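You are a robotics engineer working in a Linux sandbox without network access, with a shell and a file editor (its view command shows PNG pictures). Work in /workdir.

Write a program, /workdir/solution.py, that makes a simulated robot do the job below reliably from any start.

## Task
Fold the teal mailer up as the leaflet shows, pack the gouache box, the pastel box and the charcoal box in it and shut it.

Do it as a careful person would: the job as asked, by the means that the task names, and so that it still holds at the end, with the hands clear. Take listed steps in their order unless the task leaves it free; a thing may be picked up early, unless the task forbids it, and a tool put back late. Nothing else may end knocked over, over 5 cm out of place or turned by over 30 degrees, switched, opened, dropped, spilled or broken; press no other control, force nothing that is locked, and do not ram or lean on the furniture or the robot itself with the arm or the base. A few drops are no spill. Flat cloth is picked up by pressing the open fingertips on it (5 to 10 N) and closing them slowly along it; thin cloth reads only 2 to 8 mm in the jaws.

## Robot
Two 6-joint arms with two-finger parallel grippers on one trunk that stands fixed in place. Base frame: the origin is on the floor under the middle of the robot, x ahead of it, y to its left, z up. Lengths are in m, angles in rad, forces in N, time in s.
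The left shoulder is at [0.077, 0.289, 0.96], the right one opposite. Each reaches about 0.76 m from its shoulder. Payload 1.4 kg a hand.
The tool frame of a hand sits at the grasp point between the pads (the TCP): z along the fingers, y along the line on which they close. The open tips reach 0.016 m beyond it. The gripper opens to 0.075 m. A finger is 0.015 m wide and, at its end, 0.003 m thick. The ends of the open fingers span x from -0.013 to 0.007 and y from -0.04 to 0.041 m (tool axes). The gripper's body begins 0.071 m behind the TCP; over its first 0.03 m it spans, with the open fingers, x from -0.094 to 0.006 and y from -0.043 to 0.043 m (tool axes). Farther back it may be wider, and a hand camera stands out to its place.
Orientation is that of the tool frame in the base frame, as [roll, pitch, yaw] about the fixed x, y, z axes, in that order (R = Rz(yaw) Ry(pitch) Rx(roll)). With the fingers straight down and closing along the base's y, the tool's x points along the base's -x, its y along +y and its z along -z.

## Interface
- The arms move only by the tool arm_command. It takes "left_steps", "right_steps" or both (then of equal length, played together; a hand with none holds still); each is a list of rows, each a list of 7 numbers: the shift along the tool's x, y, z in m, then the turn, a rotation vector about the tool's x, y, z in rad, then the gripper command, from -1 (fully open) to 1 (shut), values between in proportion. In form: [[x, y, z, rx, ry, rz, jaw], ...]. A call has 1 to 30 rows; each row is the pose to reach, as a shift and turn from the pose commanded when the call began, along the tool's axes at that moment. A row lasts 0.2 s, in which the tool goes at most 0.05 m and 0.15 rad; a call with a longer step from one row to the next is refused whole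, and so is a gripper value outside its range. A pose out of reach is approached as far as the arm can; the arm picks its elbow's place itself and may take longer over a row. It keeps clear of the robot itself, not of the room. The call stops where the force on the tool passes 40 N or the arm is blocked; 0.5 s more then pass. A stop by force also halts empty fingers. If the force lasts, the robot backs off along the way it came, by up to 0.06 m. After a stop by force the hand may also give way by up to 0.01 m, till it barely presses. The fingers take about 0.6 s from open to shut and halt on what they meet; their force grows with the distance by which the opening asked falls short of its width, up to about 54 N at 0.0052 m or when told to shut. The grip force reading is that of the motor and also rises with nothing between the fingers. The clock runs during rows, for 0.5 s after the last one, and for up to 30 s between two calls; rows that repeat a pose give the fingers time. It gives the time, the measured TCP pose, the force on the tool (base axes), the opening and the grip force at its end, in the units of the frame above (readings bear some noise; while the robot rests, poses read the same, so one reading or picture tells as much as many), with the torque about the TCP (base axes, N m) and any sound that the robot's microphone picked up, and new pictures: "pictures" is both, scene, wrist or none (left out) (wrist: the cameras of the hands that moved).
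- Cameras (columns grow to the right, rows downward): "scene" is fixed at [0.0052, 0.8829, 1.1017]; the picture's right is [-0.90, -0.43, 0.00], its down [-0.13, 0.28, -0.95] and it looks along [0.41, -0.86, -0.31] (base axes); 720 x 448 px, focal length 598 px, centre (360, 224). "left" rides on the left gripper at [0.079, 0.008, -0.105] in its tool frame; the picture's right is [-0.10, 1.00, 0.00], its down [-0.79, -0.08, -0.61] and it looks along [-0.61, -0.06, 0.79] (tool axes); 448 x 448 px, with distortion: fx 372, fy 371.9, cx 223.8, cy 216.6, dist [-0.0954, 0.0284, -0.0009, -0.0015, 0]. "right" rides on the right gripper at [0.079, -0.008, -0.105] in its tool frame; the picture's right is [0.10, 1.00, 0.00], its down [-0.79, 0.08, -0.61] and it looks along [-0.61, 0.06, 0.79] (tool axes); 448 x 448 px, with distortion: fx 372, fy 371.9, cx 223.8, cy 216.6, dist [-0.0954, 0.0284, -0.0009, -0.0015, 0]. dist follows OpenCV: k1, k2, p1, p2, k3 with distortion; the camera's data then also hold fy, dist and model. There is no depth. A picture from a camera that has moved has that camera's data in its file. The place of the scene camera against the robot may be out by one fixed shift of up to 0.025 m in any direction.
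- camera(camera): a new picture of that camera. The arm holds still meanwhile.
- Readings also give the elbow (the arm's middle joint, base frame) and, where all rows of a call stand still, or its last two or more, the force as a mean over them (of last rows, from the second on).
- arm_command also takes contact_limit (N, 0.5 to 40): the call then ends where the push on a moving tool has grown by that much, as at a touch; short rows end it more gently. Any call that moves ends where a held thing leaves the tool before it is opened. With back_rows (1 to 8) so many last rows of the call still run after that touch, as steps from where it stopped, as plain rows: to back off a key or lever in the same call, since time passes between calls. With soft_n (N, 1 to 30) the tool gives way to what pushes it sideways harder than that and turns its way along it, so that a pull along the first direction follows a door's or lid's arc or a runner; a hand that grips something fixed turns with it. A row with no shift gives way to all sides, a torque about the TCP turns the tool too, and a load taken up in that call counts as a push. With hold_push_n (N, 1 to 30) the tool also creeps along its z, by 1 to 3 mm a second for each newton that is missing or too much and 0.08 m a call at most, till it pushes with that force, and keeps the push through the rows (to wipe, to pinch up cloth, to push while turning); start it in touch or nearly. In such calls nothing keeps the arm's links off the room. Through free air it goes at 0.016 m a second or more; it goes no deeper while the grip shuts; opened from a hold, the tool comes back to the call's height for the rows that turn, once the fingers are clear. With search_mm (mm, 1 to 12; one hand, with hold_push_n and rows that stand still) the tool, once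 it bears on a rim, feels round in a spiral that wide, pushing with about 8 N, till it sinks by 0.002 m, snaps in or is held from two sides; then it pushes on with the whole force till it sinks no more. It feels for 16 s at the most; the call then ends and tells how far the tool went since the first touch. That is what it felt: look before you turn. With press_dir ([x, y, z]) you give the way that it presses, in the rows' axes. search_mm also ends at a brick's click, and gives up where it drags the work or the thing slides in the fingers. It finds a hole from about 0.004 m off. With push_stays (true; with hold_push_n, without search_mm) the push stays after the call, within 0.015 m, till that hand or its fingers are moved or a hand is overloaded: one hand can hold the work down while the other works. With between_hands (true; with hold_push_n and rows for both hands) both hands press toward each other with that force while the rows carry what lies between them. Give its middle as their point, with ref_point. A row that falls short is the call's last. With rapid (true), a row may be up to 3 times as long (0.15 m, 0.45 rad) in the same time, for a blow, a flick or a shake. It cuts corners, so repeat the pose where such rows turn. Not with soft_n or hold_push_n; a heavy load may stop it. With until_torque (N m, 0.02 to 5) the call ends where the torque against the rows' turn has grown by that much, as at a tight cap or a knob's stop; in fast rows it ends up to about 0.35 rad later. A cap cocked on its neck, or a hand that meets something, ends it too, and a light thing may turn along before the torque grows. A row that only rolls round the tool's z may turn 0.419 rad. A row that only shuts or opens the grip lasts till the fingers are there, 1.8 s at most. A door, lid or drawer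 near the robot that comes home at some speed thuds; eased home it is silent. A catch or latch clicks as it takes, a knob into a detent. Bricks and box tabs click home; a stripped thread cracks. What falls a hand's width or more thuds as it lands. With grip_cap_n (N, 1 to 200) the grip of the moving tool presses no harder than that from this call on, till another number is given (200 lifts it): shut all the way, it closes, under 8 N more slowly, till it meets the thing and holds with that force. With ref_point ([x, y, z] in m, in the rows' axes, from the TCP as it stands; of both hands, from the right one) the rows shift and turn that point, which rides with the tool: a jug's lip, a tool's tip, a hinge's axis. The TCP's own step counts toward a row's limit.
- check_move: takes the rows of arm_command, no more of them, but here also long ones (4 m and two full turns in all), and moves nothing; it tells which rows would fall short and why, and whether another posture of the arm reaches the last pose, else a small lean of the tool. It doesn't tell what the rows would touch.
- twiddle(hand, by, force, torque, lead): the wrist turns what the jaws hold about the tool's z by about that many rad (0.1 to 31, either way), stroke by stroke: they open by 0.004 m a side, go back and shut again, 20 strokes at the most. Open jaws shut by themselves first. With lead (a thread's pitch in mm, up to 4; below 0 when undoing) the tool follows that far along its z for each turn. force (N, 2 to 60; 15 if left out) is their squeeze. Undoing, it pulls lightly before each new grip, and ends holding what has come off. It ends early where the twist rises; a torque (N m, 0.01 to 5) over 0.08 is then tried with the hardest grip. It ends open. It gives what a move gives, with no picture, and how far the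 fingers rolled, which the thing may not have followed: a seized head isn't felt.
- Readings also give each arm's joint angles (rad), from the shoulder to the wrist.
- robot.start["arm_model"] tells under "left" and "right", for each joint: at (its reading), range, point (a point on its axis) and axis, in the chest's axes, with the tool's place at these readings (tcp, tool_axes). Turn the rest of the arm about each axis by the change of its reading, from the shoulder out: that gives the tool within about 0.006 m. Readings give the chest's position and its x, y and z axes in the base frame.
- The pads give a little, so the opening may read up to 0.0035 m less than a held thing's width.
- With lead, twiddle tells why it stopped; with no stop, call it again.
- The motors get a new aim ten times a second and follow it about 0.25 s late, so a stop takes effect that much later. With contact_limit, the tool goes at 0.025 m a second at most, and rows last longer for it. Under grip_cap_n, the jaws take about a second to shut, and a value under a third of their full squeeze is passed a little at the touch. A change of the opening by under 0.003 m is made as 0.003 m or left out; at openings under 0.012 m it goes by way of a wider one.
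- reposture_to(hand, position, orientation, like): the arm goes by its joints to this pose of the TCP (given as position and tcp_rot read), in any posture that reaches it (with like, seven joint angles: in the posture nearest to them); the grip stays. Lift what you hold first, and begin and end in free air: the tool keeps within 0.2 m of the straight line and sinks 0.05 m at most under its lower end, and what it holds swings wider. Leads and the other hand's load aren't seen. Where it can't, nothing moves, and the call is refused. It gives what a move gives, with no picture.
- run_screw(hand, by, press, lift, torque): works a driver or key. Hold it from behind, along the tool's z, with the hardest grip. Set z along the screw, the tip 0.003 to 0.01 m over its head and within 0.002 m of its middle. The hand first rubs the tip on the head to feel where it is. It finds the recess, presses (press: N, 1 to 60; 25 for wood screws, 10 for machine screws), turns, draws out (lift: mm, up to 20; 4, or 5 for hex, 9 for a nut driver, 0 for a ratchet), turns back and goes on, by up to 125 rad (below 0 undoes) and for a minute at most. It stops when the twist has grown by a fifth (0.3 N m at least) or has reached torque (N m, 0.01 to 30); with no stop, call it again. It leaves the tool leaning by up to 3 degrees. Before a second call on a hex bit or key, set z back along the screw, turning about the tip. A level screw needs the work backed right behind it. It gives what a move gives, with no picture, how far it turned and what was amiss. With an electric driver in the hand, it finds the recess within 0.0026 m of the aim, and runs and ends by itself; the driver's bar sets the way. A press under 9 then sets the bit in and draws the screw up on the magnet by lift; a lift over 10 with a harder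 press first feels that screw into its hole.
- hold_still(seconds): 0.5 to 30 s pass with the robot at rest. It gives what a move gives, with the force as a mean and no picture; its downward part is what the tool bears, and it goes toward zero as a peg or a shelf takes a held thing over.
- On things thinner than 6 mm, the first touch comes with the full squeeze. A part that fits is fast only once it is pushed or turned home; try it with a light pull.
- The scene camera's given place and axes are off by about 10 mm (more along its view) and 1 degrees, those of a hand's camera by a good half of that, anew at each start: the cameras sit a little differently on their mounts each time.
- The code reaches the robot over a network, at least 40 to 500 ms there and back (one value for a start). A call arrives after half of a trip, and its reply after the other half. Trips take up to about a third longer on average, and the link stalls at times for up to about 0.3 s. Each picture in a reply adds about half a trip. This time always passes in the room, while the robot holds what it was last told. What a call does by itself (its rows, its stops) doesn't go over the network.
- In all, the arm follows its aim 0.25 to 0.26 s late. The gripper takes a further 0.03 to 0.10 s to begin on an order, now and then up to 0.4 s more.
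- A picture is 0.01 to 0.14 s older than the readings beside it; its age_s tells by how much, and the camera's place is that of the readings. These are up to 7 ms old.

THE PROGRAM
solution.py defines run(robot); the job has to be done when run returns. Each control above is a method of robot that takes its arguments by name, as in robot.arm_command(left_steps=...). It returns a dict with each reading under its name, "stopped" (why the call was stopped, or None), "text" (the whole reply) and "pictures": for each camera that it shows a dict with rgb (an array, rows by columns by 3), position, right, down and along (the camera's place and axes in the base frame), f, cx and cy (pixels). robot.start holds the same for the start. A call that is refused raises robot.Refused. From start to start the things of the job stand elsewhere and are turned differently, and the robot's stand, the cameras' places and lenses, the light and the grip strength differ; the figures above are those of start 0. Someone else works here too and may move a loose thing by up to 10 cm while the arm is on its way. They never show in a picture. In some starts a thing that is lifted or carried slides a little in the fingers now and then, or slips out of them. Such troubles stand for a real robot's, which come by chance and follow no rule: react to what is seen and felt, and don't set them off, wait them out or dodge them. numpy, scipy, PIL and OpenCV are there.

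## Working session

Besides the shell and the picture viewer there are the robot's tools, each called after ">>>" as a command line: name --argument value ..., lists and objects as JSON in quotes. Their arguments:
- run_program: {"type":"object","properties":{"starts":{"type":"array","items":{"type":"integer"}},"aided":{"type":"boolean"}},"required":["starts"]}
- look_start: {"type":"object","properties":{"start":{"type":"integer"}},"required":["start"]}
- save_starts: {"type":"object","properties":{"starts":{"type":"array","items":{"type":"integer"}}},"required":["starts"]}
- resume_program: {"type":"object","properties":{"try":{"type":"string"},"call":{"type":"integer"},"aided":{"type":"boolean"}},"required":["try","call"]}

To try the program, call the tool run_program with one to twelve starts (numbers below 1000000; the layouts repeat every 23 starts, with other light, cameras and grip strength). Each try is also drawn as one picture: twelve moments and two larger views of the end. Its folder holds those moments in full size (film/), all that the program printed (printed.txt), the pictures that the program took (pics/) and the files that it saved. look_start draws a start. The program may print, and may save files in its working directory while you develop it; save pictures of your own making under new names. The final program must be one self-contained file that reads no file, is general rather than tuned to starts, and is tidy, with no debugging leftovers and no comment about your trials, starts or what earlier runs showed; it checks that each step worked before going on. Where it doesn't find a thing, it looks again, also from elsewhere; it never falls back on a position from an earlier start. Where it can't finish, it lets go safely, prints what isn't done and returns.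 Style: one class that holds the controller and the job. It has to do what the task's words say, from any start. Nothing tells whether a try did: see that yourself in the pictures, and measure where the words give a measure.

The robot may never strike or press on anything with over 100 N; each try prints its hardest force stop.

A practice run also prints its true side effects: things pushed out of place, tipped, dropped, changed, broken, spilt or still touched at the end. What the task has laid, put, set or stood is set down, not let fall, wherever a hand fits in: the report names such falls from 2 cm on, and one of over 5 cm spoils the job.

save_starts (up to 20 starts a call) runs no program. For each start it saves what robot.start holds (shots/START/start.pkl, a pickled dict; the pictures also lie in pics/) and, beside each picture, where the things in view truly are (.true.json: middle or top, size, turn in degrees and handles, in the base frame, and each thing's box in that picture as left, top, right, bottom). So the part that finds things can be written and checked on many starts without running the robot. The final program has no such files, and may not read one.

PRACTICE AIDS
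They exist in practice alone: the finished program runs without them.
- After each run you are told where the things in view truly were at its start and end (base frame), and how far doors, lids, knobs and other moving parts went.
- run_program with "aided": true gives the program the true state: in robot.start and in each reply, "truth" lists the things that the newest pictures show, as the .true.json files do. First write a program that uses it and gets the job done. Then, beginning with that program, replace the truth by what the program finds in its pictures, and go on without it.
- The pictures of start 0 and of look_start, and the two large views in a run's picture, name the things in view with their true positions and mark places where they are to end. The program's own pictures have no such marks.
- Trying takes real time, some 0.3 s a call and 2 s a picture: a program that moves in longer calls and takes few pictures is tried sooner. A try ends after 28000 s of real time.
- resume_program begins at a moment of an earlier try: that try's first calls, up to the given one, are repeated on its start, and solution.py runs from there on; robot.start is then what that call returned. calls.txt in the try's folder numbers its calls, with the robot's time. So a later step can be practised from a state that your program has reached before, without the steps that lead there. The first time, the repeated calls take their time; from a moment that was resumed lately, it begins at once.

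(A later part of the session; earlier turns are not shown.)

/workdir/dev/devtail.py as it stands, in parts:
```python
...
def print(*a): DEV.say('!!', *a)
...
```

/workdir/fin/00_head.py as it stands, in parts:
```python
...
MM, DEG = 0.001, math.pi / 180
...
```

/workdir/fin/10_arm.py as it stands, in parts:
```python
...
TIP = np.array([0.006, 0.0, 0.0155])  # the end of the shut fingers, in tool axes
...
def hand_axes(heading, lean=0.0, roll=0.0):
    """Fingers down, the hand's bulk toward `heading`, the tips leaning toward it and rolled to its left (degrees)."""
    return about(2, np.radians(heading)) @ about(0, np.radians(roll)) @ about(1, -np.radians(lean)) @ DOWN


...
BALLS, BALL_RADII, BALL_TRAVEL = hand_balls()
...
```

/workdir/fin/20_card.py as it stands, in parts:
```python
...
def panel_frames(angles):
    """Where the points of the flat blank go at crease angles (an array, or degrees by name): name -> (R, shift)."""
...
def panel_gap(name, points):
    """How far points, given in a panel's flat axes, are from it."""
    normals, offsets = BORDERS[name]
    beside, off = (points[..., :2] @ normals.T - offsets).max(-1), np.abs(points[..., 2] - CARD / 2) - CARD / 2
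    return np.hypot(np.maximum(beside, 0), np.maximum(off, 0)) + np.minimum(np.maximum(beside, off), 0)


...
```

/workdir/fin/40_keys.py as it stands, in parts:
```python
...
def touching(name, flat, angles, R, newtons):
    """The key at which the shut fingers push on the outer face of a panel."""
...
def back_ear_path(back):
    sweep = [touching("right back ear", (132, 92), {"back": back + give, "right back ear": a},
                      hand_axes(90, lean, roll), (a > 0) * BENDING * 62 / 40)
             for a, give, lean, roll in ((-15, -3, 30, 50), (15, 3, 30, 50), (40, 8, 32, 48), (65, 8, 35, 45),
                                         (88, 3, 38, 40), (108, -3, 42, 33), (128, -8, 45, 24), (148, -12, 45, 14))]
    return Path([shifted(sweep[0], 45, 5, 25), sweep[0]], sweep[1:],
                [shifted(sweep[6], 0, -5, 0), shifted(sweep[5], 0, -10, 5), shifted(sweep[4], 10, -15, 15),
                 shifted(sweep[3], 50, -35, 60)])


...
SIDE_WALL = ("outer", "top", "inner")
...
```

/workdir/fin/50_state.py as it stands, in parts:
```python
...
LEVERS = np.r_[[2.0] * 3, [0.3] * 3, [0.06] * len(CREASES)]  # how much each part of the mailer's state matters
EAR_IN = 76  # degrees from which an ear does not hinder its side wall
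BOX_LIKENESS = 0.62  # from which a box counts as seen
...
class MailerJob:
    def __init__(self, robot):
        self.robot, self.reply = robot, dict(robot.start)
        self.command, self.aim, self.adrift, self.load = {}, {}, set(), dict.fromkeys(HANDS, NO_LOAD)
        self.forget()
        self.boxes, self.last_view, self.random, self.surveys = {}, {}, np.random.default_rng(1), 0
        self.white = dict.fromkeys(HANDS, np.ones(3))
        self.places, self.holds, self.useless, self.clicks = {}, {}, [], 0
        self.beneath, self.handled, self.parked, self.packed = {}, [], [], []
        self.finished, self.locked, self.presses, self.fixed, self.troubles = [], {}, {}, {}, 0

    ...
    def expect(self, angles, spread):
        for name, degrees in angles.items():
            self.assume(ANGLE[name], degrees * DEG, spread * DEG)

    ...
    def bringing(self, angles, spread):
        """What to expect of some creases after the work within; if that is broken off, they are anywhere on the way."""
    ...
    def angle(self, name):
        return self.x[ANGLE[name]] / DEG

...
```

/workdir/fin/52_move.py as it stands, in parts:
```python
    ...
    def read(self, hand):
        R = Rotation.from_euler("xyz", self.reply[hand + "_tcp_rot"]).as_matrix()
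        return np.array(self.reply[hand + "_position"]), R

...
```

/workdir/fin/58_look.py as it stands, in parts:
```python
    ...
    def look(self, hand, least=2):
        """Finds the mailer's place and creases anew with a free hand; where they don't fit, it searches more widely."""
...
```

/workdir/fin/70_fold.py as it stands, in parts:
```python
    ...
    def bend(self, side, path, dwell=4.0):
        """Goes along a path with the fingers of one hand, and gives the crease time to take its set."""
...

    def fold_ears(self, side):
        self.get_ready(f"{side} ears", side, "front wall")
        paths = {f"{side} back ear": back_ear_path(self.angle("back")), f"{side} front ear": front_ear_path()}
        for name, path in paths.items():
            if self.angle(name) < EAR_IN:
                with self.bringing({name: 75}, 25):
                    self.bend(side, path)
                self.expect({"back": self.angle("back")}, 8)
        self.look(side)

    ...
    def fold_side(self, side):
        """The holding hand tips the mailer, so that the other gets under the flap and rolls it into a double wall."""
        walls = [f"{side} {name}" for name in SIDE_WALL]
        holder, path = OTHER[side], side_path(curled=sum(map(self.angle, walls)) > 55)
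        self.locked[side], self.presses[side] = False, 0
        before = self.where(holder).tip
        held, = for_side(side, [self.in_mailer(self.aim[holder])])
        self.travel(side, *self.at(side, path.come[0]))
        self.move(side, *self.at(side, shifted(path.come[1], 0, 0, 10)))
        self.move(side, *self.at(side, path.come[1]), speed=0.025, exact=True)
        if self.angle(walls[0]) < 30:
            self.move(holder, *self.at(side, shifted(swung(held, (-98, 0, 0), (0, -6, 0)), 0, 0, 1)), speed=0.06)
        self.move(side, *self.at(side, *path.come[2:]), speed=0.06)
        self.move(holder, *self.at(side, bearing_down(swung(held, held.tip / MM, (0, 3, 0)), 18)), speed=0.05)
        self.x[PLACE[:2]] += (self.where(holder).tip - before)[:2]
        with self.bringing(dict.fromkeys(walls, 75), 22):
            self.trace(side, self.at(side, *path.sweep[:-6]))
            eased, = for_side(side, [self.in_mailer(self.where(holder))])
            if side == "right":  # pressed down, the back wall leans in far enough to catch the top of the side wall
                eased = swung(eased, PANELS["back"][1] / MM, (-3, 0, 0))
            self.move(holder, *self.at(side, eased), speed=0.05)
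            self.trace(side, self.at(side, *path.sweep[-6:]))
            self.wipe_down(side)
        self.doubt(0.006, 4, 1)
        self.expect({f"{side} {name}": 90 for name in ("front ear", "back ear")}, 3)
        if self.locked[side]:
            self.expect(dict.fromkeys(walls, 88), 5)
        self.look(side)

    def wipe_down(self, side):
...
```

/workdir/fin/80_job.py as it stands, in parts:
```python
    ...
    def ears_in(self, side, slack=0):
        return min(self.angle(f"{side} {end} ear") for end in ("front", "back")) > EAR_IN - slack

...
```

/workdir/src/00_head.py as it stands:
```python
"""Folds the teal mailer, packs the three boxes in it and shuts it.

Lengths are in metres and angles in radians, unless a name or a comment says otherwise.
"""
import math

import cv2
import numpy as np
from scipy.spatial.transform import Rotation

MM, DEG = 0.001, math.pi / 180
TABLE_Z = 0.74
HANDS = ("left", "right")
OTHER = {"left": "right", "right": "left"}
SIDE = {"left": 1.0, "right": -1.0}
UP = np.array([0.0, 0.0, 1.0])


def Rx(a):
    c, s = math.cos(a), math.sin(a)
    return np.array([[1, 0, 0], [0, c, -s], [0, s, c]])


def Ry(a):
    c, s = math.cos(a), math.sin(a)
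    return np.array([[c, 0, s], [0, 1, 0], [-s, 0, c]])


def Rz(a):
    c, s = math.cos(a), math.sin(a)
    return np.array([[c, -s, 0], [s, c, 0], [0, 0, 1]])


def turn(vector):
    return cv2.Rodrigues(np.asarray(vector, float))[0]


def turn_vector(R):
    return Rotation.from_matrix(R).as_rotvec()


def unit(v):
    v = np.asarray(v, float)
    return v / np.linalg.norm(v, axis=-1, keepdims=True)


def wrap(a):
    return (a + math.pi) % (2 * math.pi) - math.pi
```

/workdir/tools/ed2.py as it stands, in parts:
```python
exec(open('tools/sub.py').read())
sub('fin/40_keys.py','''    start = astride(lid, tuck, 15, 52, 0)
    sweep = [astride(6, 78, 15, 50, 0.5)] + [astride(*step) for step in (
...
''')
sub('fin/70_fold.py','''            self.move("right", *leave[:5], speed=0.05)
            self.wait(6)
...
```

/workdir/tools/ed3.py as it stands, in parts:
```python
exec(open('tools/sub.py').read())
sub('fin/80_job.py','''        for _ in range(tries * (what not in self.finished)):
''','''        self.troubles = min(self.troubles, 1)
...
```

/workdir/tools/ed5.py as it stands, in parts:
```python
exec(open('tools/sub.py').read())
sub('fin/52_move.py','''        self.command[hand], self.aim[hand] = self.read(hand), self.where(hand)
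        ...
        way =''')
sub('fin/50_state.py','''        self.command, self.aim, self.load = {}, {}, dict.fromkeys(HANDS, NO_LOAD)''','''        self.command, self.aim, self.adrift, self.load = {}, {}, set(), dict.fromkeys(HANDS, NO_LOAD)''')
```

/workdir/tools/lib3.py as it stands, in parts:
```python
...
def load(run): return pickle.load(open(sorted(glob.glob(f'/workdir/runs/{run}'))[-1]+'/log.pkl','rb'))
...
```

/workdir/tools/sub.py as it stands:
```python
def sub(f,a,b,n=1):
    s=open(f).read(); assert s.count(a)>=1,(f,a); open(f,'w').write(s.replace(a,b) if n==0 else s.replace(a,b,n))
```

```bash
cd /workdir && cat > /tmp/ear1.py <<'EOF'
exec(open('/workdir/tools/lib3.py').read())
for back in (86, 76, 62):
  for a, give, lean, roll in ((108,-3,42,33),(128,-8,42,24),(148,-12,38,14),(160,-17,34,8),(160,-17,38,8)):
    ang={"back": back+give, "right back ear": a, 'front':88,'tuck':14, 'right front ear':-10,'left front ear':-10}
    k=touching("right back ear",(132,92),ang,hand_axes(90,lean,roll),1)
    balls=k.tip+(BALLS-TIP)@k.R.T
    g={n:(panel_gap(n,(balls-t)@R)-BALL_RADII).min()/MM for n,(R,t) in panel_frames(ang).items() if n!='right back ear'}
    print(back,a,give,lean,(k.tip/MM).round(),{n:round(float(v),1) for n,v in g.items() if v<14})
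EOF
python3 /tmp/ear1.py
```

```text
86 108 -3 42 [87. 27. 39.] {}
86 128 -8 42 [76. 34. 40.] {}
86 148 -12 38 [68. 43. 40.] {}
86 160 -17 34 [63. 51. 40.] {'back': 11.8}
86 160 -17 38 [63. 52. 40.] {'front': 11.2, 'back': 11.8, 'right front ear': 13.6}
76 108 -3 42 [87. 34. 44.] {}
76 128 -8 42 [75. 42. 44.] {}
76 148 -12 38 [67. 51. 42.] {'front': 12.9}
76 160 -17 34 [63. 60. 40.] {'back': 11.9}
76 160 -17 38 [62. 60. 39.] {'front': 7.3, 'back': 12.0, 'right front ear': 8.8}
62 108 -3 42 [87. 45. 48.] {'front': 13.3, 'right front ear': 12.8}
62 128 -8 42 [75. 53. 46.] {'front': 7.9, 'right front ear': 9.2}
62 148 -12 38 [66. 63. 42.] {'front': 7.6, 'right front ear': 8.9}
62 160 -17 34 [62. 71. 37.] {'front': 12.0, 'back': 12.2, 'right front ear': 11.7}
62 160 -17 38 [61. 71. 36.] {'front': 2.4, 'back': 12.2, 'right front ear': 4.7}
```

```bash
cd /workdir && python3 - <<'EOF'
exec(open('tools/sub.py').read())
sub('fin/40_keys.py', """(88, 3, 38, 40), (108, -3, 42, 33), (128, -8, 45, 24), (148, -12, 45, 14))]""",
 """(88, 3, 38, 40), (108, -3, 42, 33), (128, -8, 42, 24), (146, -12, 38, 15),
                                         (160, -17, 34, 8))]""")
sub('fin/50_state.py', """EAR_IN = 76  # degrees from which an ear does not hinder its side wall""",
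 """EAR_IN = (83, 83, 77)  # degrees from which an ear does not hinder its side wall, by how often it has been bent""")
sub('fin/50_state.py', """self.finished, self.locked, self.presses, self.fixed, self.troubles = [], {}, {}, {}, 0""",
 """self.finished, self.locked, self.presses, self.bends, self.fixed, self.troubles = [], {}, {}, Counter(), {}, 0""")
sub('fin/70_fold.py', """            if self.angle(name) < EAR_IN:
                with self.bringing({name: 75}, 25):
                    self.bend(side, path)
""", """            if not self.ear_in(name):
                with self.bringing({name: 80}, 25):
                    self.bend(side, path)
                self.bends[name] += 1
""")
sub('fin/70_fold.py', """    def fold_ears(self, side):""", """    def ear_in(self, name, slack=0):
        return self.angle(name) > EAR_IN[min(self.bends[name], 2)] - slack

    def fold_ears(self, side):""")
sub('fin/80_job.py', """return min(self.angle(f"{side} {end} ear") for end in ("front", "back")) > EAR_IN - slack""",
 """return all(self.ear_in(f"{side} {end} ear", slack) for end in ("front", "back"))""")
sub('fin/70_fold.py', """        self.expect({f"{side} {name}": 90 for name in ("front ear", "back ear")}, 3)
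        if self.locked[side]:
            self.expect(dict.fromkeys(walls, 88), 5)
        self.look(side)
""", """        self.expect(dict.fromkeys(ears, 86), 7)
        if self.locked[side]:
            self.expect(dict.fromkeys(walls + ears, 89), 4)
        self.look(side)
        if self.angle(walls[0]) < 25:  # an ear that stands out pins the wall to the table
            self.bends.subtract(ears * 2)
            self.expect(dict.fromkeys(ears, 75), 8)
""")
sub('fin/70_fold.py', """        walls = [f"{side} {name}" for name in SIDE_WALL]
""", """        walls, ears = ([f"{side} {name}" for name in names] for names in (SIDE_WALL, ("front ear", "back ear")))
""")
EOF
grep -n "import" fin/00_head.py; cat fin/58_look.py
```

```text
5:import math
6:import re
7:from collections import namedtuple
8:from contextlib import contextmanager, suppress
9:from functools import partial
10:from types import SimpleNamespace
12:import cv2
13:import numpy as np
14:from scipy.linalg import block_diag
15:from scipy.spatial import cKDTree
16:from scipy.spatial.transform import Rotation
    def viewpoints(self, hand, target, count, distances=(0.24, 0.42)):
        """Keys, with the fingers open, from which a hand's camera has a point well in its picture."""
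        R = hand_axes(*self.random.uniform((-180, -25, -55), (180, 55, 55), (8000, 3)).T)
        sight = R @ SIGHT
        eye = target - sight * self.random.uniform(*distances, (len(R), 1))
        keys = key((eye + R @ (TIP - EYE)) / MM, R, 75)
        q, room = joints_at(hand, keys)
        fit = np.flatnonzero((room > 0.2) & (sight[:, 2] < -0.3) & (eye[:, 0] > 0.2))[:6 * count]
        fit = fit[self.clearance(hand, q[fit], OPENING) > 0.03][:count]
        return [keys._replace(tip=keys.tip[n], R=R[n]) for n in fit]

    def gain_from(self, view, known):
        """By how much a picture would lessen the doubt about where the mailer's edges are, in square metres."""
        P, gain = block_diag(known.P, np.diag(SHOT_SPREAD ** 2)), 0.0
        spread = np.sqrt(known.P.diagonal()) * (np.arange(N_STATE) >= ANGLES.start)
        for x in (known.x - 0.7 * spread, known.x + 0.7 * spread):
            px, _, H, _ = self.expected_edges(view, x)
            if len(px):
                H = H[(np.abs(px - view.size / 2) < view.size / 2 - 25).all(1) & ~self.behind_arms(view, px)]
                after = np.linalg.solve(np.eye(len(P)) + P @ H.T @ H / 8 ** 2, P)
                gain += (P - after).diagonal()[POSE.start:N_STATE] @ LEVERS ** 2 / 2
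        return gain

    def go_to_see(self, hand, known, worth):
        """Takes a hand to where its camera tells most about the mailer, if that is worth the way."""
        origin, axes = self.mailer(known.x)
        middles = np.array([corners.mean(0) for corners in np.split(panel_corners(known.x[ANGLES]), CORNER_ENDS)])
        doubts = known.P.diagonal()[ANGLES] + 1e-6
        doubtful = middles[1 + self.random.choice(len(doubts), 5, p=doubts / doubts.sum())]
        camera = SimpleNamespace(**{**vars(self.last_view[hand]), "opening": OPENING, "other_arm": self.arm_balls(OTHER[hand])})
        whole, options = known.P.diagonal()[POSE.start:] @ LEVERS ** 2, []
        for target in (middles.mean(0), *(0.75 * doubtful + 0.25 * middles.mean(0))):
            for k in self.viewpoints(hand, origin + axes @ target, 8):
                gain = self.gain_from(view_from(camera, *self.order(hand, k)[:2]), known)
                way = np.abs(joints_at(hand, k)[0] - joints_at(hand, self.aim[hand])[0]).max()
                if gain > worth:
                    options.append(((whole - gain) * (1 + 0.05 * way), k))
        for _, k in sorted(options, key=lambda option: option[0])[:4]:
            try:
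                self.travel(hand, k)
                return True
            except NoWay:
                continue
        return False

    def evidence(self, views, found):
        """The share of the expected edges that a fit has found, and the share of the teal that its outline covers."""
        inside, teal = np.sum([np.hstack(self.outline_scores(view, found.x[None])) for view in views], 0)
        return len(found.matched) / max(len(found.expected), 60), inside / max(teal, 200)

    def look(self, hand, least=2):
        """Finds the mailer's place and creases anew with a free hand; where they don't fit, it searches more widely."""
        for attempt in range(3):
            self.expect(self.fixed, 2)
            views, known = [], self
            while len(views) < 5 and self.go_to_see(hand, known, 0 if len(views) < least + attempt else (6 * MM) ** 2):
                views.append(self.snap(hand))
                known = self.make_out(views)
            edges, cover = self.evidence(views, known) if views else (0, 0)
            if edges > 0.2 and edges + cover > 1 - 0.1 * attempt:
                self.x, self.P = known.x, known.P
                return
            self.doubt(0.05, 15, 4 + 8 * attempt)
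        raise RuntimeError("the mailer is not to be made out")

    def glance(self, hand):
        """Checks, from where a hand hovers, that nobody has moved the mailer."""
        views = [self.snap(hand)]
        found = self.fit(views, self.x, (15, 9, 5, 3))
        edges, cover = self.evidence(views, found)
        if len(found.expected) > 25 and edges < 0.15 and cover < 0.7:
            self.doubt(0.04, 10)
            raise RuntimeError("the mailer has been moved")
```

```bash
cd /workdir && python3 - <<'EOF'
exec(open('tools/sub.py').read())
sub('fin/00_head.py', "from collections import namedtuple", "from collections import Counter, namedtuple")
sub('fin/70_fold.py', """        if self.angle(walls[0]) < 25:  # an ear that stands out pins the wall to the table
            self.bends.subtract(ears * 2)
            self.expect(dict.fromkeys(ears, 75), 8)
""", """        if self.angle(walls[0]) < 25:  # an ear that stands out may pin the wall down: the ears are to be bent again
            self.expect(dict.fromkeys(ears, 68), 12)
""")
EOF
./go2 False "c.adrift=set(); c.troubles=0; c.steps_of_job=lambda s=c.steps_of_job: s()[:4] + []; c.do()" 080_start42:246
```

```text
080_start42:246 -> 429
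```

>>> resume_program --try "080_start42" --call 429 --aided true

```text
start 42: the program ran to its end; ended at 524 s after 8 calls; force stops 0; side effects: none; picture: runs/085_start42/film.png
truly, at the start (base frame, m): teal mailer middle [0.511, 0.183, 0.742], turned 13.0 degrees; gouache box middle [0.581, -0.092, 0.748], turned 20.0 degrees; teal mailer inside top [0.51, 0.187, 0.743], turned 13.0 degrees; pastel box middle [0.38, -0.047, 0.748], turned -86.0 degrees; charcoal box middle [0.497, -0.236, 0.748], turned -81.0 degrees; teal mailer left inner wall middle [0.311, 0.137, 0.742], turned to -0.0 degrees (shut 90.0, open 0.0); teal mailer left wall top middle [0.346, 0.145, 0.742], turned to -0.0 degrees (shut 90.0, open 0.0); teal mailer left outer wall middle [0.382, 0.154, 0.742], turned to 0.0 degrees (shut 90.0, open 0.0); teal mailer left back ear middle [0.372, 0.245, 0.742], turned to -0.0 degrees (shut 90.0, open 0.0); teal mailer left front ear middle [0.413, 0.067, 0.742], turned to -0.0 degrees (shut 90.0, open 0.0); teal mailer left lid wing middle [0.361, 0.337, 0.742], turned to -0.0 degrees (shut 90.0, open 0.0); teal mailer back wall middle [0.49, 0.273, 0.742], turned to 0.0 degrees (shut 90.0, open 0.0); teal mailer front wall middle [0.531, 0.093, 0.742], turned to -0.0 degrees (shut 90.0, open 0.0); teal mailer lid middle [0.47, 0.362, 0.742], turned to -0.0 degrees (shut 90.0, open 0.0); teal mailer tuck flap middle [0.451, 0.447, 0.742], turned to 0.0 degrees (shut 90.0, open 0.0); teal mailer right back ear middle [0.609, 0.299, 0.742], turned to -0.0 degrees (shut 90.0, open 0.0)
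truly, at the end (base frame, m): teal mailer middle [0.421, 0.049, 0.742], turned 16.0 degrees; gouache box middle [0.592, -0.316, 0.748], turned -3.0 degrees; teal mailer inside top [0.42, 0.052, 0.743], turned 16.0 degrees; pastel box middle [0.48, -0.348, 0.748], turned -165.0 degrees; charcoal box middle [0.316, -0.302, 0.748], turned 91.0 degrees; teal mailer tuck flap middle [0.397, 0.134, 0.95], turned to 13.9 degrees (shut 90.0, open 0.0); teal mailer left lid wing middle [0.291, 0.095, 0.864], turned to 0.1 degrees (shut 90.0, open 0.0); teal mailer lid middle [0.399, 0.126, 0.864], turned to -0.2 degrees (shut 90.0, open 0.0); teal mailer right lid wing middle [0.506, 0.157, 0.864], turned to 0.2 degrees (shut 90.0, open 0.0); teal mailer left back ear middle [0.287, 0.077, 0.773], turned to -0.8 degrees (shut 90.0, open 0.0); teal mailer back wall middle [0.403, 0.111, 0.775], turned to 80.0 degrees (shut 90.0, open 0.0); teal mailer left front ear middle [0.323, -0.047, 0.773], turned to -6.3 degrees (shut 90.0, open 0.0); teal mailer right back ear middle [0.52, 0.145, 0.773], turned to -0.8 degrees (shut 90.0, open 0.0); teal mailer left outer wall middle [0.295, 0.012, 0.741], turned to -0.0 degrees (shut 90.0, open 0.0); violet segment middle [0.359, 0.579, 0.752], turned -101.0 degrees; teal mailer left inner wall middle [0.224, -0.009, 0.741], turned to -0.1 degrees (shut 90.0, open 0.0)
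truly, parts that move: teal mailer left inner wall turns from 90 (shut) to 0 (open) degrees: -0 at the start, -0.1 to -0 on the way, -0.1 at the end; teal mailer left wall top turns from 90 (shut) to 0 (open) degrees: -0 at the start, -0.2 to -0 on the way, -0.2 at the end; teal mailer left outer wall turns from 90 (shut) to 0 (open) degrees: 0 at the start, 0 to 0.1 on the way, -0 at the end; teal mailer left back ear turns from 90 (shut) to 0 (open) degrees: -0 at the start, -14.6 to 0.1 on the way, -0.8 at the end; teal mailer left front ear turns from 90 (shut) to 0 (open) degrees: -0 at the start, -17.6 to 0.1 on the way, -6.3 at the end; teal mailer left lid wing turns from 90 (shut) to 0 (open) degrees: -0 at the start, -0 to 0.1 on the way, 0.1 at the end; teal mailer back wall turns from 90 (shut) to 0 (open) degrees: 0 at the start, -0.1 to 143 on the way, 80 at the end; teal mailer front wall turns from 90 (shut) to 0 (open) degrees: -0 at the start, -0 to 144.1 on the way, 86 at the end
```

```bash
cd /workdir && cut -c1-300 runs/085_start42/log.txt | head -20; grep -n "def has_room" -A12 fin/60_plan.py
```

```text
on.py", line 2644, in run
    try: exp(c)
         ~~~^^^
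  File "solution.py", line 2662, in exp
    c.adrift=set(); c.troubles=0; c.steps_of_job=lambda s=c.steps_of_job: s()[:4] + []; c.do()
                                                                                        ~~~~^^
  File "solution.py", line 2514, in do
    self.until(*step)
    ~~~~~~~~~~^^^^^^^
  File "solution.py", line 2610, in until
    return super().until(what, done, marked, tries)
           ~~~~~~~~~~~~~^^^^^^^^^^^^^^^^^^^^^^^^^^^
  File "solution.py", line 2413, in until
    step()
    ~~~~^^
  File "solution.py", line 2609, in marked
    self.mark(); step()
    ~~~~~~~~~^^
  File "solution.py", line 2615, in mark
    self.marks[self.calls] = pickle.dumps(plain(d)); self.say(f'#{self.calls}')
```

```bash
cd /workdir && ./go2 False "c.adrift=set(); c.finished += [w for w, *_ in c.steps_of_job()[4:]]; c.do()" 080_start42:246
```

```text
080_start42:246 -> 429
```

>>> resume_program --try "080_start42" --call 429 --aided true

```text
start 42: the program ran to its end; ended at 839 s after 313 calls; force stops 0; side effects: none; picture: runs/086_start42/film.png
truly, at the start (base frame, m): teal mailer middle [0.511, 0.183, 0.742], turned 13.0 degrees; gouache box middle [0.581, -0.092, 0.748], turned 20.0 degrees; teal mailer inside top [0.51, 0.187, 0.743], turned 13.0 degrees; pastel box middle [0.38, -0.047, 0.748], turned -86.0 degrees; charcoal box middle [0.497, -0.236, 0.748], turned -81.0 degrees; teal mailer left inner wall middle [0.311, 0.137, 0.742], turned to -0.0 degrees (shut 90.0, open 0.0); teal mailer left wall top middle [0.346, 0.145, 0.742], turned to -0.0 degrees (shut 90.0, open 0.0); teal mailer left outer wall middle [0.382, 0.154, 0.742], turned to 0.0 degrees (shut 90.0, open 0.0); teal mailer left back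 ear middle [0.372, 0.245, 0.742], turned to -0.0 degrees (shut 90.0, open 0.0); teal mailer left front ear middle [0.413, 0.067, 0.742], turned to -0.0 degrees (shut 90.0, open 0.0); teal mailer left lid wing middle [0.361, 0.337, 0.742], turned to -0.0 degrees (shut 90.0, open 0.0); teal mailer back wall middle [0.49, 0.273, 0.742], turned to 0.0 degrees (shut 90.0, open 0.0); teal mailer front wall middle [0.531, 0.093, 0.742], turned to -0.0 degrees (shut 90.0, open 0.0); teal mailer lid middle [0.47, 0.362, 0.742], turned to -0.0 degrees (shut 90.0, open 0.0); teal mailer tuck flap middle [0.451, 0.447, 0.742], turned to 0.0 degrees (shut 90.0, open 0.0); teal mailer right back ear middle [0.609, 0.299, 0.742], turned to -0.0 degrees (shut 90.0, open 0.0)
truly, at the end (base frame, m): teal mailer middle [0.47, 0.075, 0.741], turned -94.0 degrees; gouache box middle [0.592, -0.316, 0.748], turned -3.0 degrees; teal mailer inside top [0.474, 0.075, 0.743], turned -94.0 degrees; pastel box middle [0.48, -0.348, 0.748], turned -165.0 degrees; charcoal box middle [0.316, -0.302, 0.748], turned 91.0 degrees; teal mailer left front ear middle [0.443, 0.174, 0.775], turned to 84.8 degrees (shut 90.0, open 0.0); teal mailer left inner wall middle [0.485, 0.279, 0.742], turned to 0.0 degrees (shut 90.0, open 0.0); teal mailer left lid wing middle [0.554, 0.181, 0.864], turned to 0.0 degrees (shut 90.0, open 0.0); teal mailer left wall top middle [0.482, 0.243, 0.742], turned to 0.2 degrees (shut 90.0, open 0.0); teal mailer front wall middle [0.41, 0.079, 0.775], turned to 88.0 degrees (shut 90.0, open 0.0); teal mailer left outer wall middle [0.48, 0.206, 0.742], turned to 0.1 degrees (shut 90.0, open 0.0); teal mailer left back ear middle [0.51, 0.17, 0.774], turned to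 84.3 degrees (shut 90.0, open 0.0); teal mailer tuck flap middle [0.564, 0.068, 0.949], turned to 10.3 degrees (shut 90.0, open 0.0); violet segment middle [0.359, 0.579, 0.752], turned -101.0 degrees; teal mailer lid middle [0.545, 0.069, 0.864], turned to -14.6 degrees (shut 90.0, open 0.0); teal mailer right wall top middle [0.462, -0.02, 0.808], turned to 94.5 degrees (shut 90.0, open 0.0)
truly, parts that move: teal mailer left inner wall turns from 90 (shut) to 0 (open) degrees: -0 at the start, -0.1 to -0 on the way, 0 at the end; teal mailer left wall top turns from 90 (shut) to 0 (open) degrees: -0 at the start, -0.2 to 0.2 on the way, 0.2 at the end; teal mailer left outer wall turns from 90 (shut) to 0 (open) degrees: 0 at the start, 0 to 5.5 on the way, 0.1 at the end; teal mailer left back ear turns from 90 (shut) to 0 (open) degrees: -0 at the start, -0.8 to 162.1 on the way, 84.3 at the end; teal mailer left front ear turns from 90 (shut) to 0 (open) degrees: -0 at the start, -6.3 to 146.8 on the way, 84.8 at the end; teal mailer left lid wing turns from 90 (shut) to 0 (open) degrees: -0 at the start, -0 to 0.1 on the way, 0 at the end; teal mailer back wall turns from 90 (shut) to 0 (open) degrees: 0 at the start, 0 to 92.3 on the way, 88.8 at the end; teal mailer front wall turns from 90 (shut) to 0 (open) degrees: -0 at the start, -0 to 92.3 on the way, 88 at the end
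```

```bash
cd /workdir && cut -c1-200 runs/086_start42/log.txt | head -40
```

```text
#246
  fold_ears right
  take_hold right front wall
   glance #0 n121 m0.42 c0.95
  carry left 12
 ~0.06 ~0.07 ~0.05 ~0.03 ~0.05 ~0.06 ~0.05 ~0.05 ~0.02   look 0 r2 m0.64 c0.96 @451,83,-102 err 1,1,0 F=91 B=75
  take_hold right front wall
   look 1 r2 m0.75 c0.98 @452,83,-102 err 1,1,-0 B=61 rfe=91 rbe=92
#310
  fold_ears left
  take_hold left front wall
   glance #15 n124 m0.60 c0.94
   look 2 l2 m0.60 c0.96 @450,83,-101 err 1,-0,0 lfe=85 lbe=94
#349
  take_hold left front wall
  take_hold right back ear
  lean_lid 
   look 3 r2 m0.37 c0.92 @463,73,-94 err -3,1,-1 F=85(90) B=92(90) L=-15(-11) T=10?(13) lbe=81(95) BAD
#369
  fold_side right
   heard click, click 393
   look 4 r2 m0.61 c0.93 @466,77,-94 err 2,1,0 F=88 B=89 lbe=84(96) ro=90? rt=82(89) ri=98(89) BAD
  press_side right
   stop 405 row 7 (right hand): the arm was blocked
   stop 406 row 3 (right hand): the arm was blocked
      anchor r 12/44 -> 5/16 1.6s other 0 
   look 5 r2 m0.60 c0.95 @464,76,-94 err 0,2,-0 lbe=84(96) rt=94(90) ri=85(90) BAD
      anchor l 7/8 -> 1/2 1.0s other 1 
END F=88 B=89 L=-15 T=10 lo=0 lt=0 li=0 lfe=85 lbe=84 lw=0 ro=90 rt=94 ri=85 rfe=90 rbe=90 rw=-1
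calls 421 robot time 838.8 real 243 done: ['right side wall']
```

```bash
cd /workdir && cat > tools/piv.py <<'EOF'
import glob, pickle, sys, numpy as np
for d in sorted(sum((glob.glob('/workdir/runs/%s_*' % r) for r in sys.argv[1:]), [])):
    try: L = pickle.load(open(d + '/log.pkl', 'rb'))
    except Exception as e: continue
    ls = [l for l in L['looks'] if 'angles' in l]; s = ''
    for a, b, c in zip(ls, ls[1:], ls[2:]):
        if b['step'].startswith('lean_lid'):
            f = lambda p, q: ','.join(f'{x:.0f}' for x in (q['place'] - p['place']) / (.001, .001, .01745))
            s += f" B={a['angles']['back']:.0f} lbe {a['angles']['left back ear']:.0f}>{b['angles']['left back ear']:.0f}>{c['angles']['left back ear']:.0f} d {f(a,b)} then {f(b,c)} L={b['angles']['lid']:.0f} at {a['place'][0]/.001:.0f},{a['place'][1]/.001:.0f},{a['place'][2]/.01745:.0f}"
    if s: print(d.split('/')[-1][4:], s)
EOF
python3 tools/piv.py 075 076 080 086
```

```text
start15  B=60 lbe 86>90>91 d 0,0,0 then 0,4,0 L=-18 at 431,41,-100
start18  B=62 lbe 83>87>90 d 6,-5,4 then 5,3,-1 L=-16 at 445,120,-102
start2  B=62 lbe 83>89>90 d 0,0,0 then 4,1,1 L=-19 at 448,90,-101
start20  B=61 lbe 85>90>93 d 1,0,0 then -0,3,0 L=-18 at 445,73,-104
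start21  B=63 lbe 90>90>93 d 1,1,0 then 2,2,0 L=-18 at 370,-50,-94
start6  B=61 lbe 81>71>71 d 32,-23,19 then 0,0,0 L=-4 at 444,58,-105 B=92 lbe 71>71>73 d 0,0,0 then 0,0,-1 L=-16 at 476,35,-86
start8  B=61 lbe 86>90>107 d 1,-1,0 then -11,29,-14 L=-18 at 452,68,-104
start23  B=61 lbe 82>90>92 d 0,0,0 then 3,3,0 L=-17 at 458,74,-102
start24  B=61 lbe 85>90>92 d 1,0,0 then 1,3,-1 L=-18 at 444,82,-101
start26  B=61 lbe 82>90>92 d 1,-1,0 then 4,4,0 L=-18 at 457,73,-102
start27  B=62 lbe 85>90>92 d 0,0,0 then 1,2,0 L=-18 at 448,63,-104
start28  B=59 lbe 84>91>93 d 1,0,0 then 4,2,0 L=-17 at 416,113,-91
start30  B=61 lbe 83>90>93 d 0,0,0 then 0,3,-1 L=-18 at 446,79,-103
start32  B=61 lbe 82>90>92 d 0,0,0 then 4,3,1 L=-18 at 454,72,-103
start33  B=61 lbe 85>91>93 d 1,-1,0 then -0,2,-1 L=-18 at 425,56,-89
start34  B=61 lbe 84>90>93 d 0,0,0 then 2,4,0 L=-18 at 455,69,-104
start35  B=61 lbe 85>90>90 d 0,0,0 then 4,-0,2 L=-18 at 458,72,-102
start36  B=61 lbe 82>90>92 d 1,0,0 then 2,4,0 L=-18 at 453,70,-103
start37  B=61 lbe 84>91>92 d -1,0,0 then 2,2,0 L=-19 at 446,78,-103
start38  B=62 lbe 84>90>91 d 1,-0,0 then 2,2,1 L=-18 at 427,4,-109
start39  B=60 lbe 86>90>92 d 0,0,0 then 2,5,0 L=-18 at 457,72,-102
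start42  B=61 lbe 85>90>92 d -1,1,1 then -4,4,-2 L=-18 at 452,81,-102
start44  B=64 lbe 90>90>93 d 1,-0,0 then 0,4,-1 L=-18 at 369,-49,-94
start45  B=61 lbe 84>90>92 d 0,0,0 then 3,3,1 L=-18 at 456,71,-102
start56  B=60 lbe 83>90>93 d 0,0,-1 then 5,-1,0 L=-18 at 433,58,-87
start42  B=60 lbe 94>81>84 d 16,-11,8 then -1,4,-1 L=-15 at 449,83,-101
```

```bash
cd /workdir && cat fin/00_head.py && sed -n 1,94p fin/10_arm.py
```

```text
"""Folds the teal mailer, packs the three boxes in it and shuts it.

Lengths are in metres and angles in radians, unless a name or a comment says otherwise.
"""
import math
import re
from collections import Counter, namedtuple
from contextlib import contextmanager, suppress
from functools import partial
from types import SimpleNamespace

import cv2
import numpy as np
from scipy.linalg import block_diag
from scipy.spatial import cKDTree
from scipy.spatial.transform import Rotation

MM, DEG = 0.001, math.pi / 180
TABLE_Z = 0.74
HANDS = ("left", "right")
OTHER = {"left": "right", "right": "left"}
SIDE = {"left": 1.0, "right": -1.0}
UP = np.array([0.0, 0.0, 1.0])


class NoWay(RuntimeError):
    """An arm finds no free way to its aim."""


def Rx(a):
    c, s = math.cos(a), math.sin(a)
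    return np.array([[1, 0, 0], [0, c, -s], [0, s, c]])


def Ry(a):
    c, s = math.cos(a), math.sin(a)
    return np.array([[c, 0, s], [0, 1, 0], [-s, 0, c]])


def Rz(a):
    c, s = math.cos(a), math.sin(a)
    return np.array([[c, -s, 0], [s, c, 0], [0, 0, 1]])


def turn(vector):
    vector = np.array(vector, float)
    return Rotation.from_rotvec(vector.reshape(-1, 3)).as_matrix().reshape(vector.shape + (3,))


def turn_vector(R):
    return Rotation.from_matrix(R).as_rotvec()


def unit(v):
    v = np.asarray(v, float)
    return v / np.linalg.norm(v, axis=-1, keepdims=True)


def wrap(a):
    return (a + math.pi) % (2 * math.pi) - math.pi


def transposed(M):
    return np.swapaxes(M, -1, -2)


def least_gaps(a, a_radii, b, b_radii):
    """For each ball of a, the gap to the nearest ball of b."""
    squares = (a ** 2).sum(-1)[..., None] + (b ** 2).sum(-1)[..., None, :] - 2 * a @ transposed(b)
    return (np.sqrt(np.maximum(squares, 0)) - b_radii).min(-1) - a_radii


Block = namedtuple("Block", "centre axes half")


def block_gap(block, points):
    """How far points are from a block; less than zero within it."""
    d = np.abs((points - block.centre) @ block.axes) - block.half
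    return np.linalg.norm(np.maximum(d, 0), axis=-1) + np.minimum(d.max(-1), 0)


# ---------------------------------------------------------------- the arms

DOWN = np.diag([-1.0, 1.0, -1.0])
SHOULDER_Z, BASE_X, BASE_Y, SHOULDER_OUT = 0.96, 0.06, 0.3, 0.02
UPPER, FORE, FORE_UP, WRIST, HAND, CRANK = 0.264, 0.245, 0.06, 0.074, 0.1662, 0.044
Q_LOW = np.array([-2.58, -1.536, -1.536, -3.107, -1.536, -2.059])
Q_HIGH = np.array([2.58, 2.059, 1.483, -0.035, 1.536, 2.059])
OPENING = 0.075
TIP = np.array([0.006, 0.0, 0.0155])  # the end of the shut fingers, in tool axes
EYE, SIGHT = np.array([0.079, 0, -0.105]), unit((-0.39, 0, 0.92))  # the camera, and its look past the fingertips
STIFFNESS = np.array([80.0, 80, 80, 10, 10, 10])  # of the joints, N m / rad
PLATFORM = Block(np.array([0, 0, 0.847]), np.eye(3), np.array([0.157, 1, 0.047]))
LINKS = ((SHOULDER_OUT, 0, 0), (0, 0, UPPER), (FORE, 0, FORE_UP), (0, 0, -WRIST), (0, 0, 0), (-CRANK, 0, -HAND))


def about(axis, angle):
    """Rotation matrices about the x, y or z axis (0, 1, 2), for an array of angles."""
    R = np.zeros(np.shape(angle) + (3, 3))
    i, j = (axis + 1) % 3, (axis + 2) % 3
    R[..., axis, axis], R[..., i, i], R[..., j, i] = 1, np.cos(angle), np.sin(angle)
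    R[..., j, j], R[..., i, j] = R[..., i, i], -R[..., j, i]
    return R


def chain(hand, q):
    """Points on the six joint axes, the axes, and the tool's place and axes."""
    p, R = np.zeros(q.shape[:-1] + (3,)) + (BASE_X, SIDE[hand] * BASE_Y, SHOULDER_Z), np.eye(3)
    points, axes = [], []
    for k, axis in enumerate((2, 1, 1, 1, 0, 2)):
        R = R @ about(axis, q[..., k])
        points.append(p)
        axes.append(R[..., axis])
        p = p + R @ LINKS[k]
    return np.stack(points, -2), np.stack(axes, -2), p, R @ DOWN


def solve_arm(hand, p, R):
    """Joint angles for tool poses, and the least room that is left in their ranges."""
    w = p - CRANK * R[..., 0] - HAND * R[..., 2] - (BASE_X, SIDE[hand] * BASE_Y, SHOULDER_Z)
    q0 = np.arctan2(w[..., 1], w[..., 0])
    M = about(2, -q0) @ R @ DOWN
    pitch = np.arctan2(M[..., 0, 2], M[..., 2, 2])
    x = np.hypot(w[..., 0], w[..., 1]) - SHOULDER_OUT + WRIST * np.sin(pitch)
    z = w[..., 2] + WRIST * np.cos(pitch)
    fore, d = math.hypot(FORE, FORE_UP), np.hypot(x, z)
    bend = np.arccos(np.clip((d * d - UPPER ** 2 - fore ** 2) / (2 * UPPER * fore), -1, 1))
    q1 = np.arctan2(x, z) - np.arctan2(fore * np.sin(bend), UPPER + fore * np.cos(bend))
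    q2 = bend - math.atan2(FORE, FORE_UP)
    q = np.stack([q0, q1, q2, pitch - q1 - q2, np.arcsin(np.clip(-M[..., 1, 2], -1, 1)),
                  np.arctan2(M[..., 1, 0], M[..., 1, 1])], -1)
    return q, np.minimum(np.minimum(q - Q_LOW, Q_HIGH - q).min(-1), (UPPER + fore - d) * 10)


def hand_axes(heading, lean=0.0, roll=0.0):
    """Fingers down, the hand's bulk toward `heading`, the tips leaning toward it and rolled to its left (degrees)."""
    return about(2, np.radians(heading)) @ about(0, np.radians(roll)) @ about(1, -np.radians(lean)) @ DOWN


def hand_balls():
    """Balls that fill a shut hand (tool axes), their radii, and the side to which each moves as it opens."""
    balls = []
    for z, thick, heel, count in ((14.5, 3, -6, 3), (8, 4, -11, 4), (0, 5, -17, 5), (-10, 7.5, -25, 5), (-20, 10, -32, 5),
                                  (-32, 15, -43, 4), (-45, 21, -58, 4), (-60, 27, -82, 5)):
        balls += [(x, s * thick / 2, z, thick / 2, s) for x in np.linspace(heel, 7 - thick / 2, count) for s in (-1, 1)]
    balls += [(x, y, -75, 11, 0) for x in (-80, -56, -32, -7) for y in (-34, -12, 12, 34)]
    balls += [(-44, 0, z, 31, 0) for z in (-108, -136, -165)]
    balls += [(5, 0, -100, 11, 0), (28, 0, -106, 9, 0), (50, 0, -110, 9, 0), (76, 0, -110, 21, 0)]
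    balls = np.array(balls)
    return balls[:, :3] * MM, balls[:, 3] * MM, balls[:, 4:] * (0, 0.5, 0)


BALLS, BALL_RADII, BALL_TRAVEL = hand_balls()
ARM_BALLS = ((4, 5, 0, 0.033), (3, 4, 0, 0.037), (3, 4, 0.5, 0.037), (2, 3, 0.8, 0.042), (2, 3, 0.6, 0.045),
             (2, 3, 0.4, 0.05), (2, 3, 0.2, 0.05), (2, 3, 0, 0.05))  # between which joints, how far along, radius
BODY_RADII = np.r_[BALL_RADII, 0.031, 0.031, [ball[3] for ball in ARM_BALLS]]
OUTER_BALLS = np.r_[0, 1, 4, 5, 34, 35, 52, 53, 60, 61, 68:74, 76:87:3, 77, 83, 86:len(BODY_RADII)]  # enough for its outline


def body_balls(hand, q, opening):
    """Centres of the balls that fill a hand, its wrist and its forearm."""
    points, axes, p, R = chain(hand, q)
    local = BALLS + BALL_TRAVEL * np.asarray(opening)[..., None, None]
    arm = [points[..., 4, :] + out * axes[..., 4, :] for out in (0.04, 0.07)]
    arm += [points[..., a, :] * (1 - share) + points[..., b, :] * share for a, b, share, _ in ARM_BALLS]
    return np.concatenate([p[..., None, :] + local @ transposed(R), np.stack(arm, -2)], -2)


def cross_matrix(v):
    return np.array([[0, -v[2], v[1]], [v[2], 0, -v[0]], [-v[1], v[0], 0]])


# What makes a hand lie off its reading: joint offsets, sag under gravity, a shift, a lean, a slow
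# warp over the table, and the camera's seat on the hand (turn, shift). Expected values and spreads.
ERROR_MEAN = np.r_[np.zeros(6), [0, 2e-3, 3e-3, 12e-3, 12e-3, 0.1], np.zeros(21)]
```

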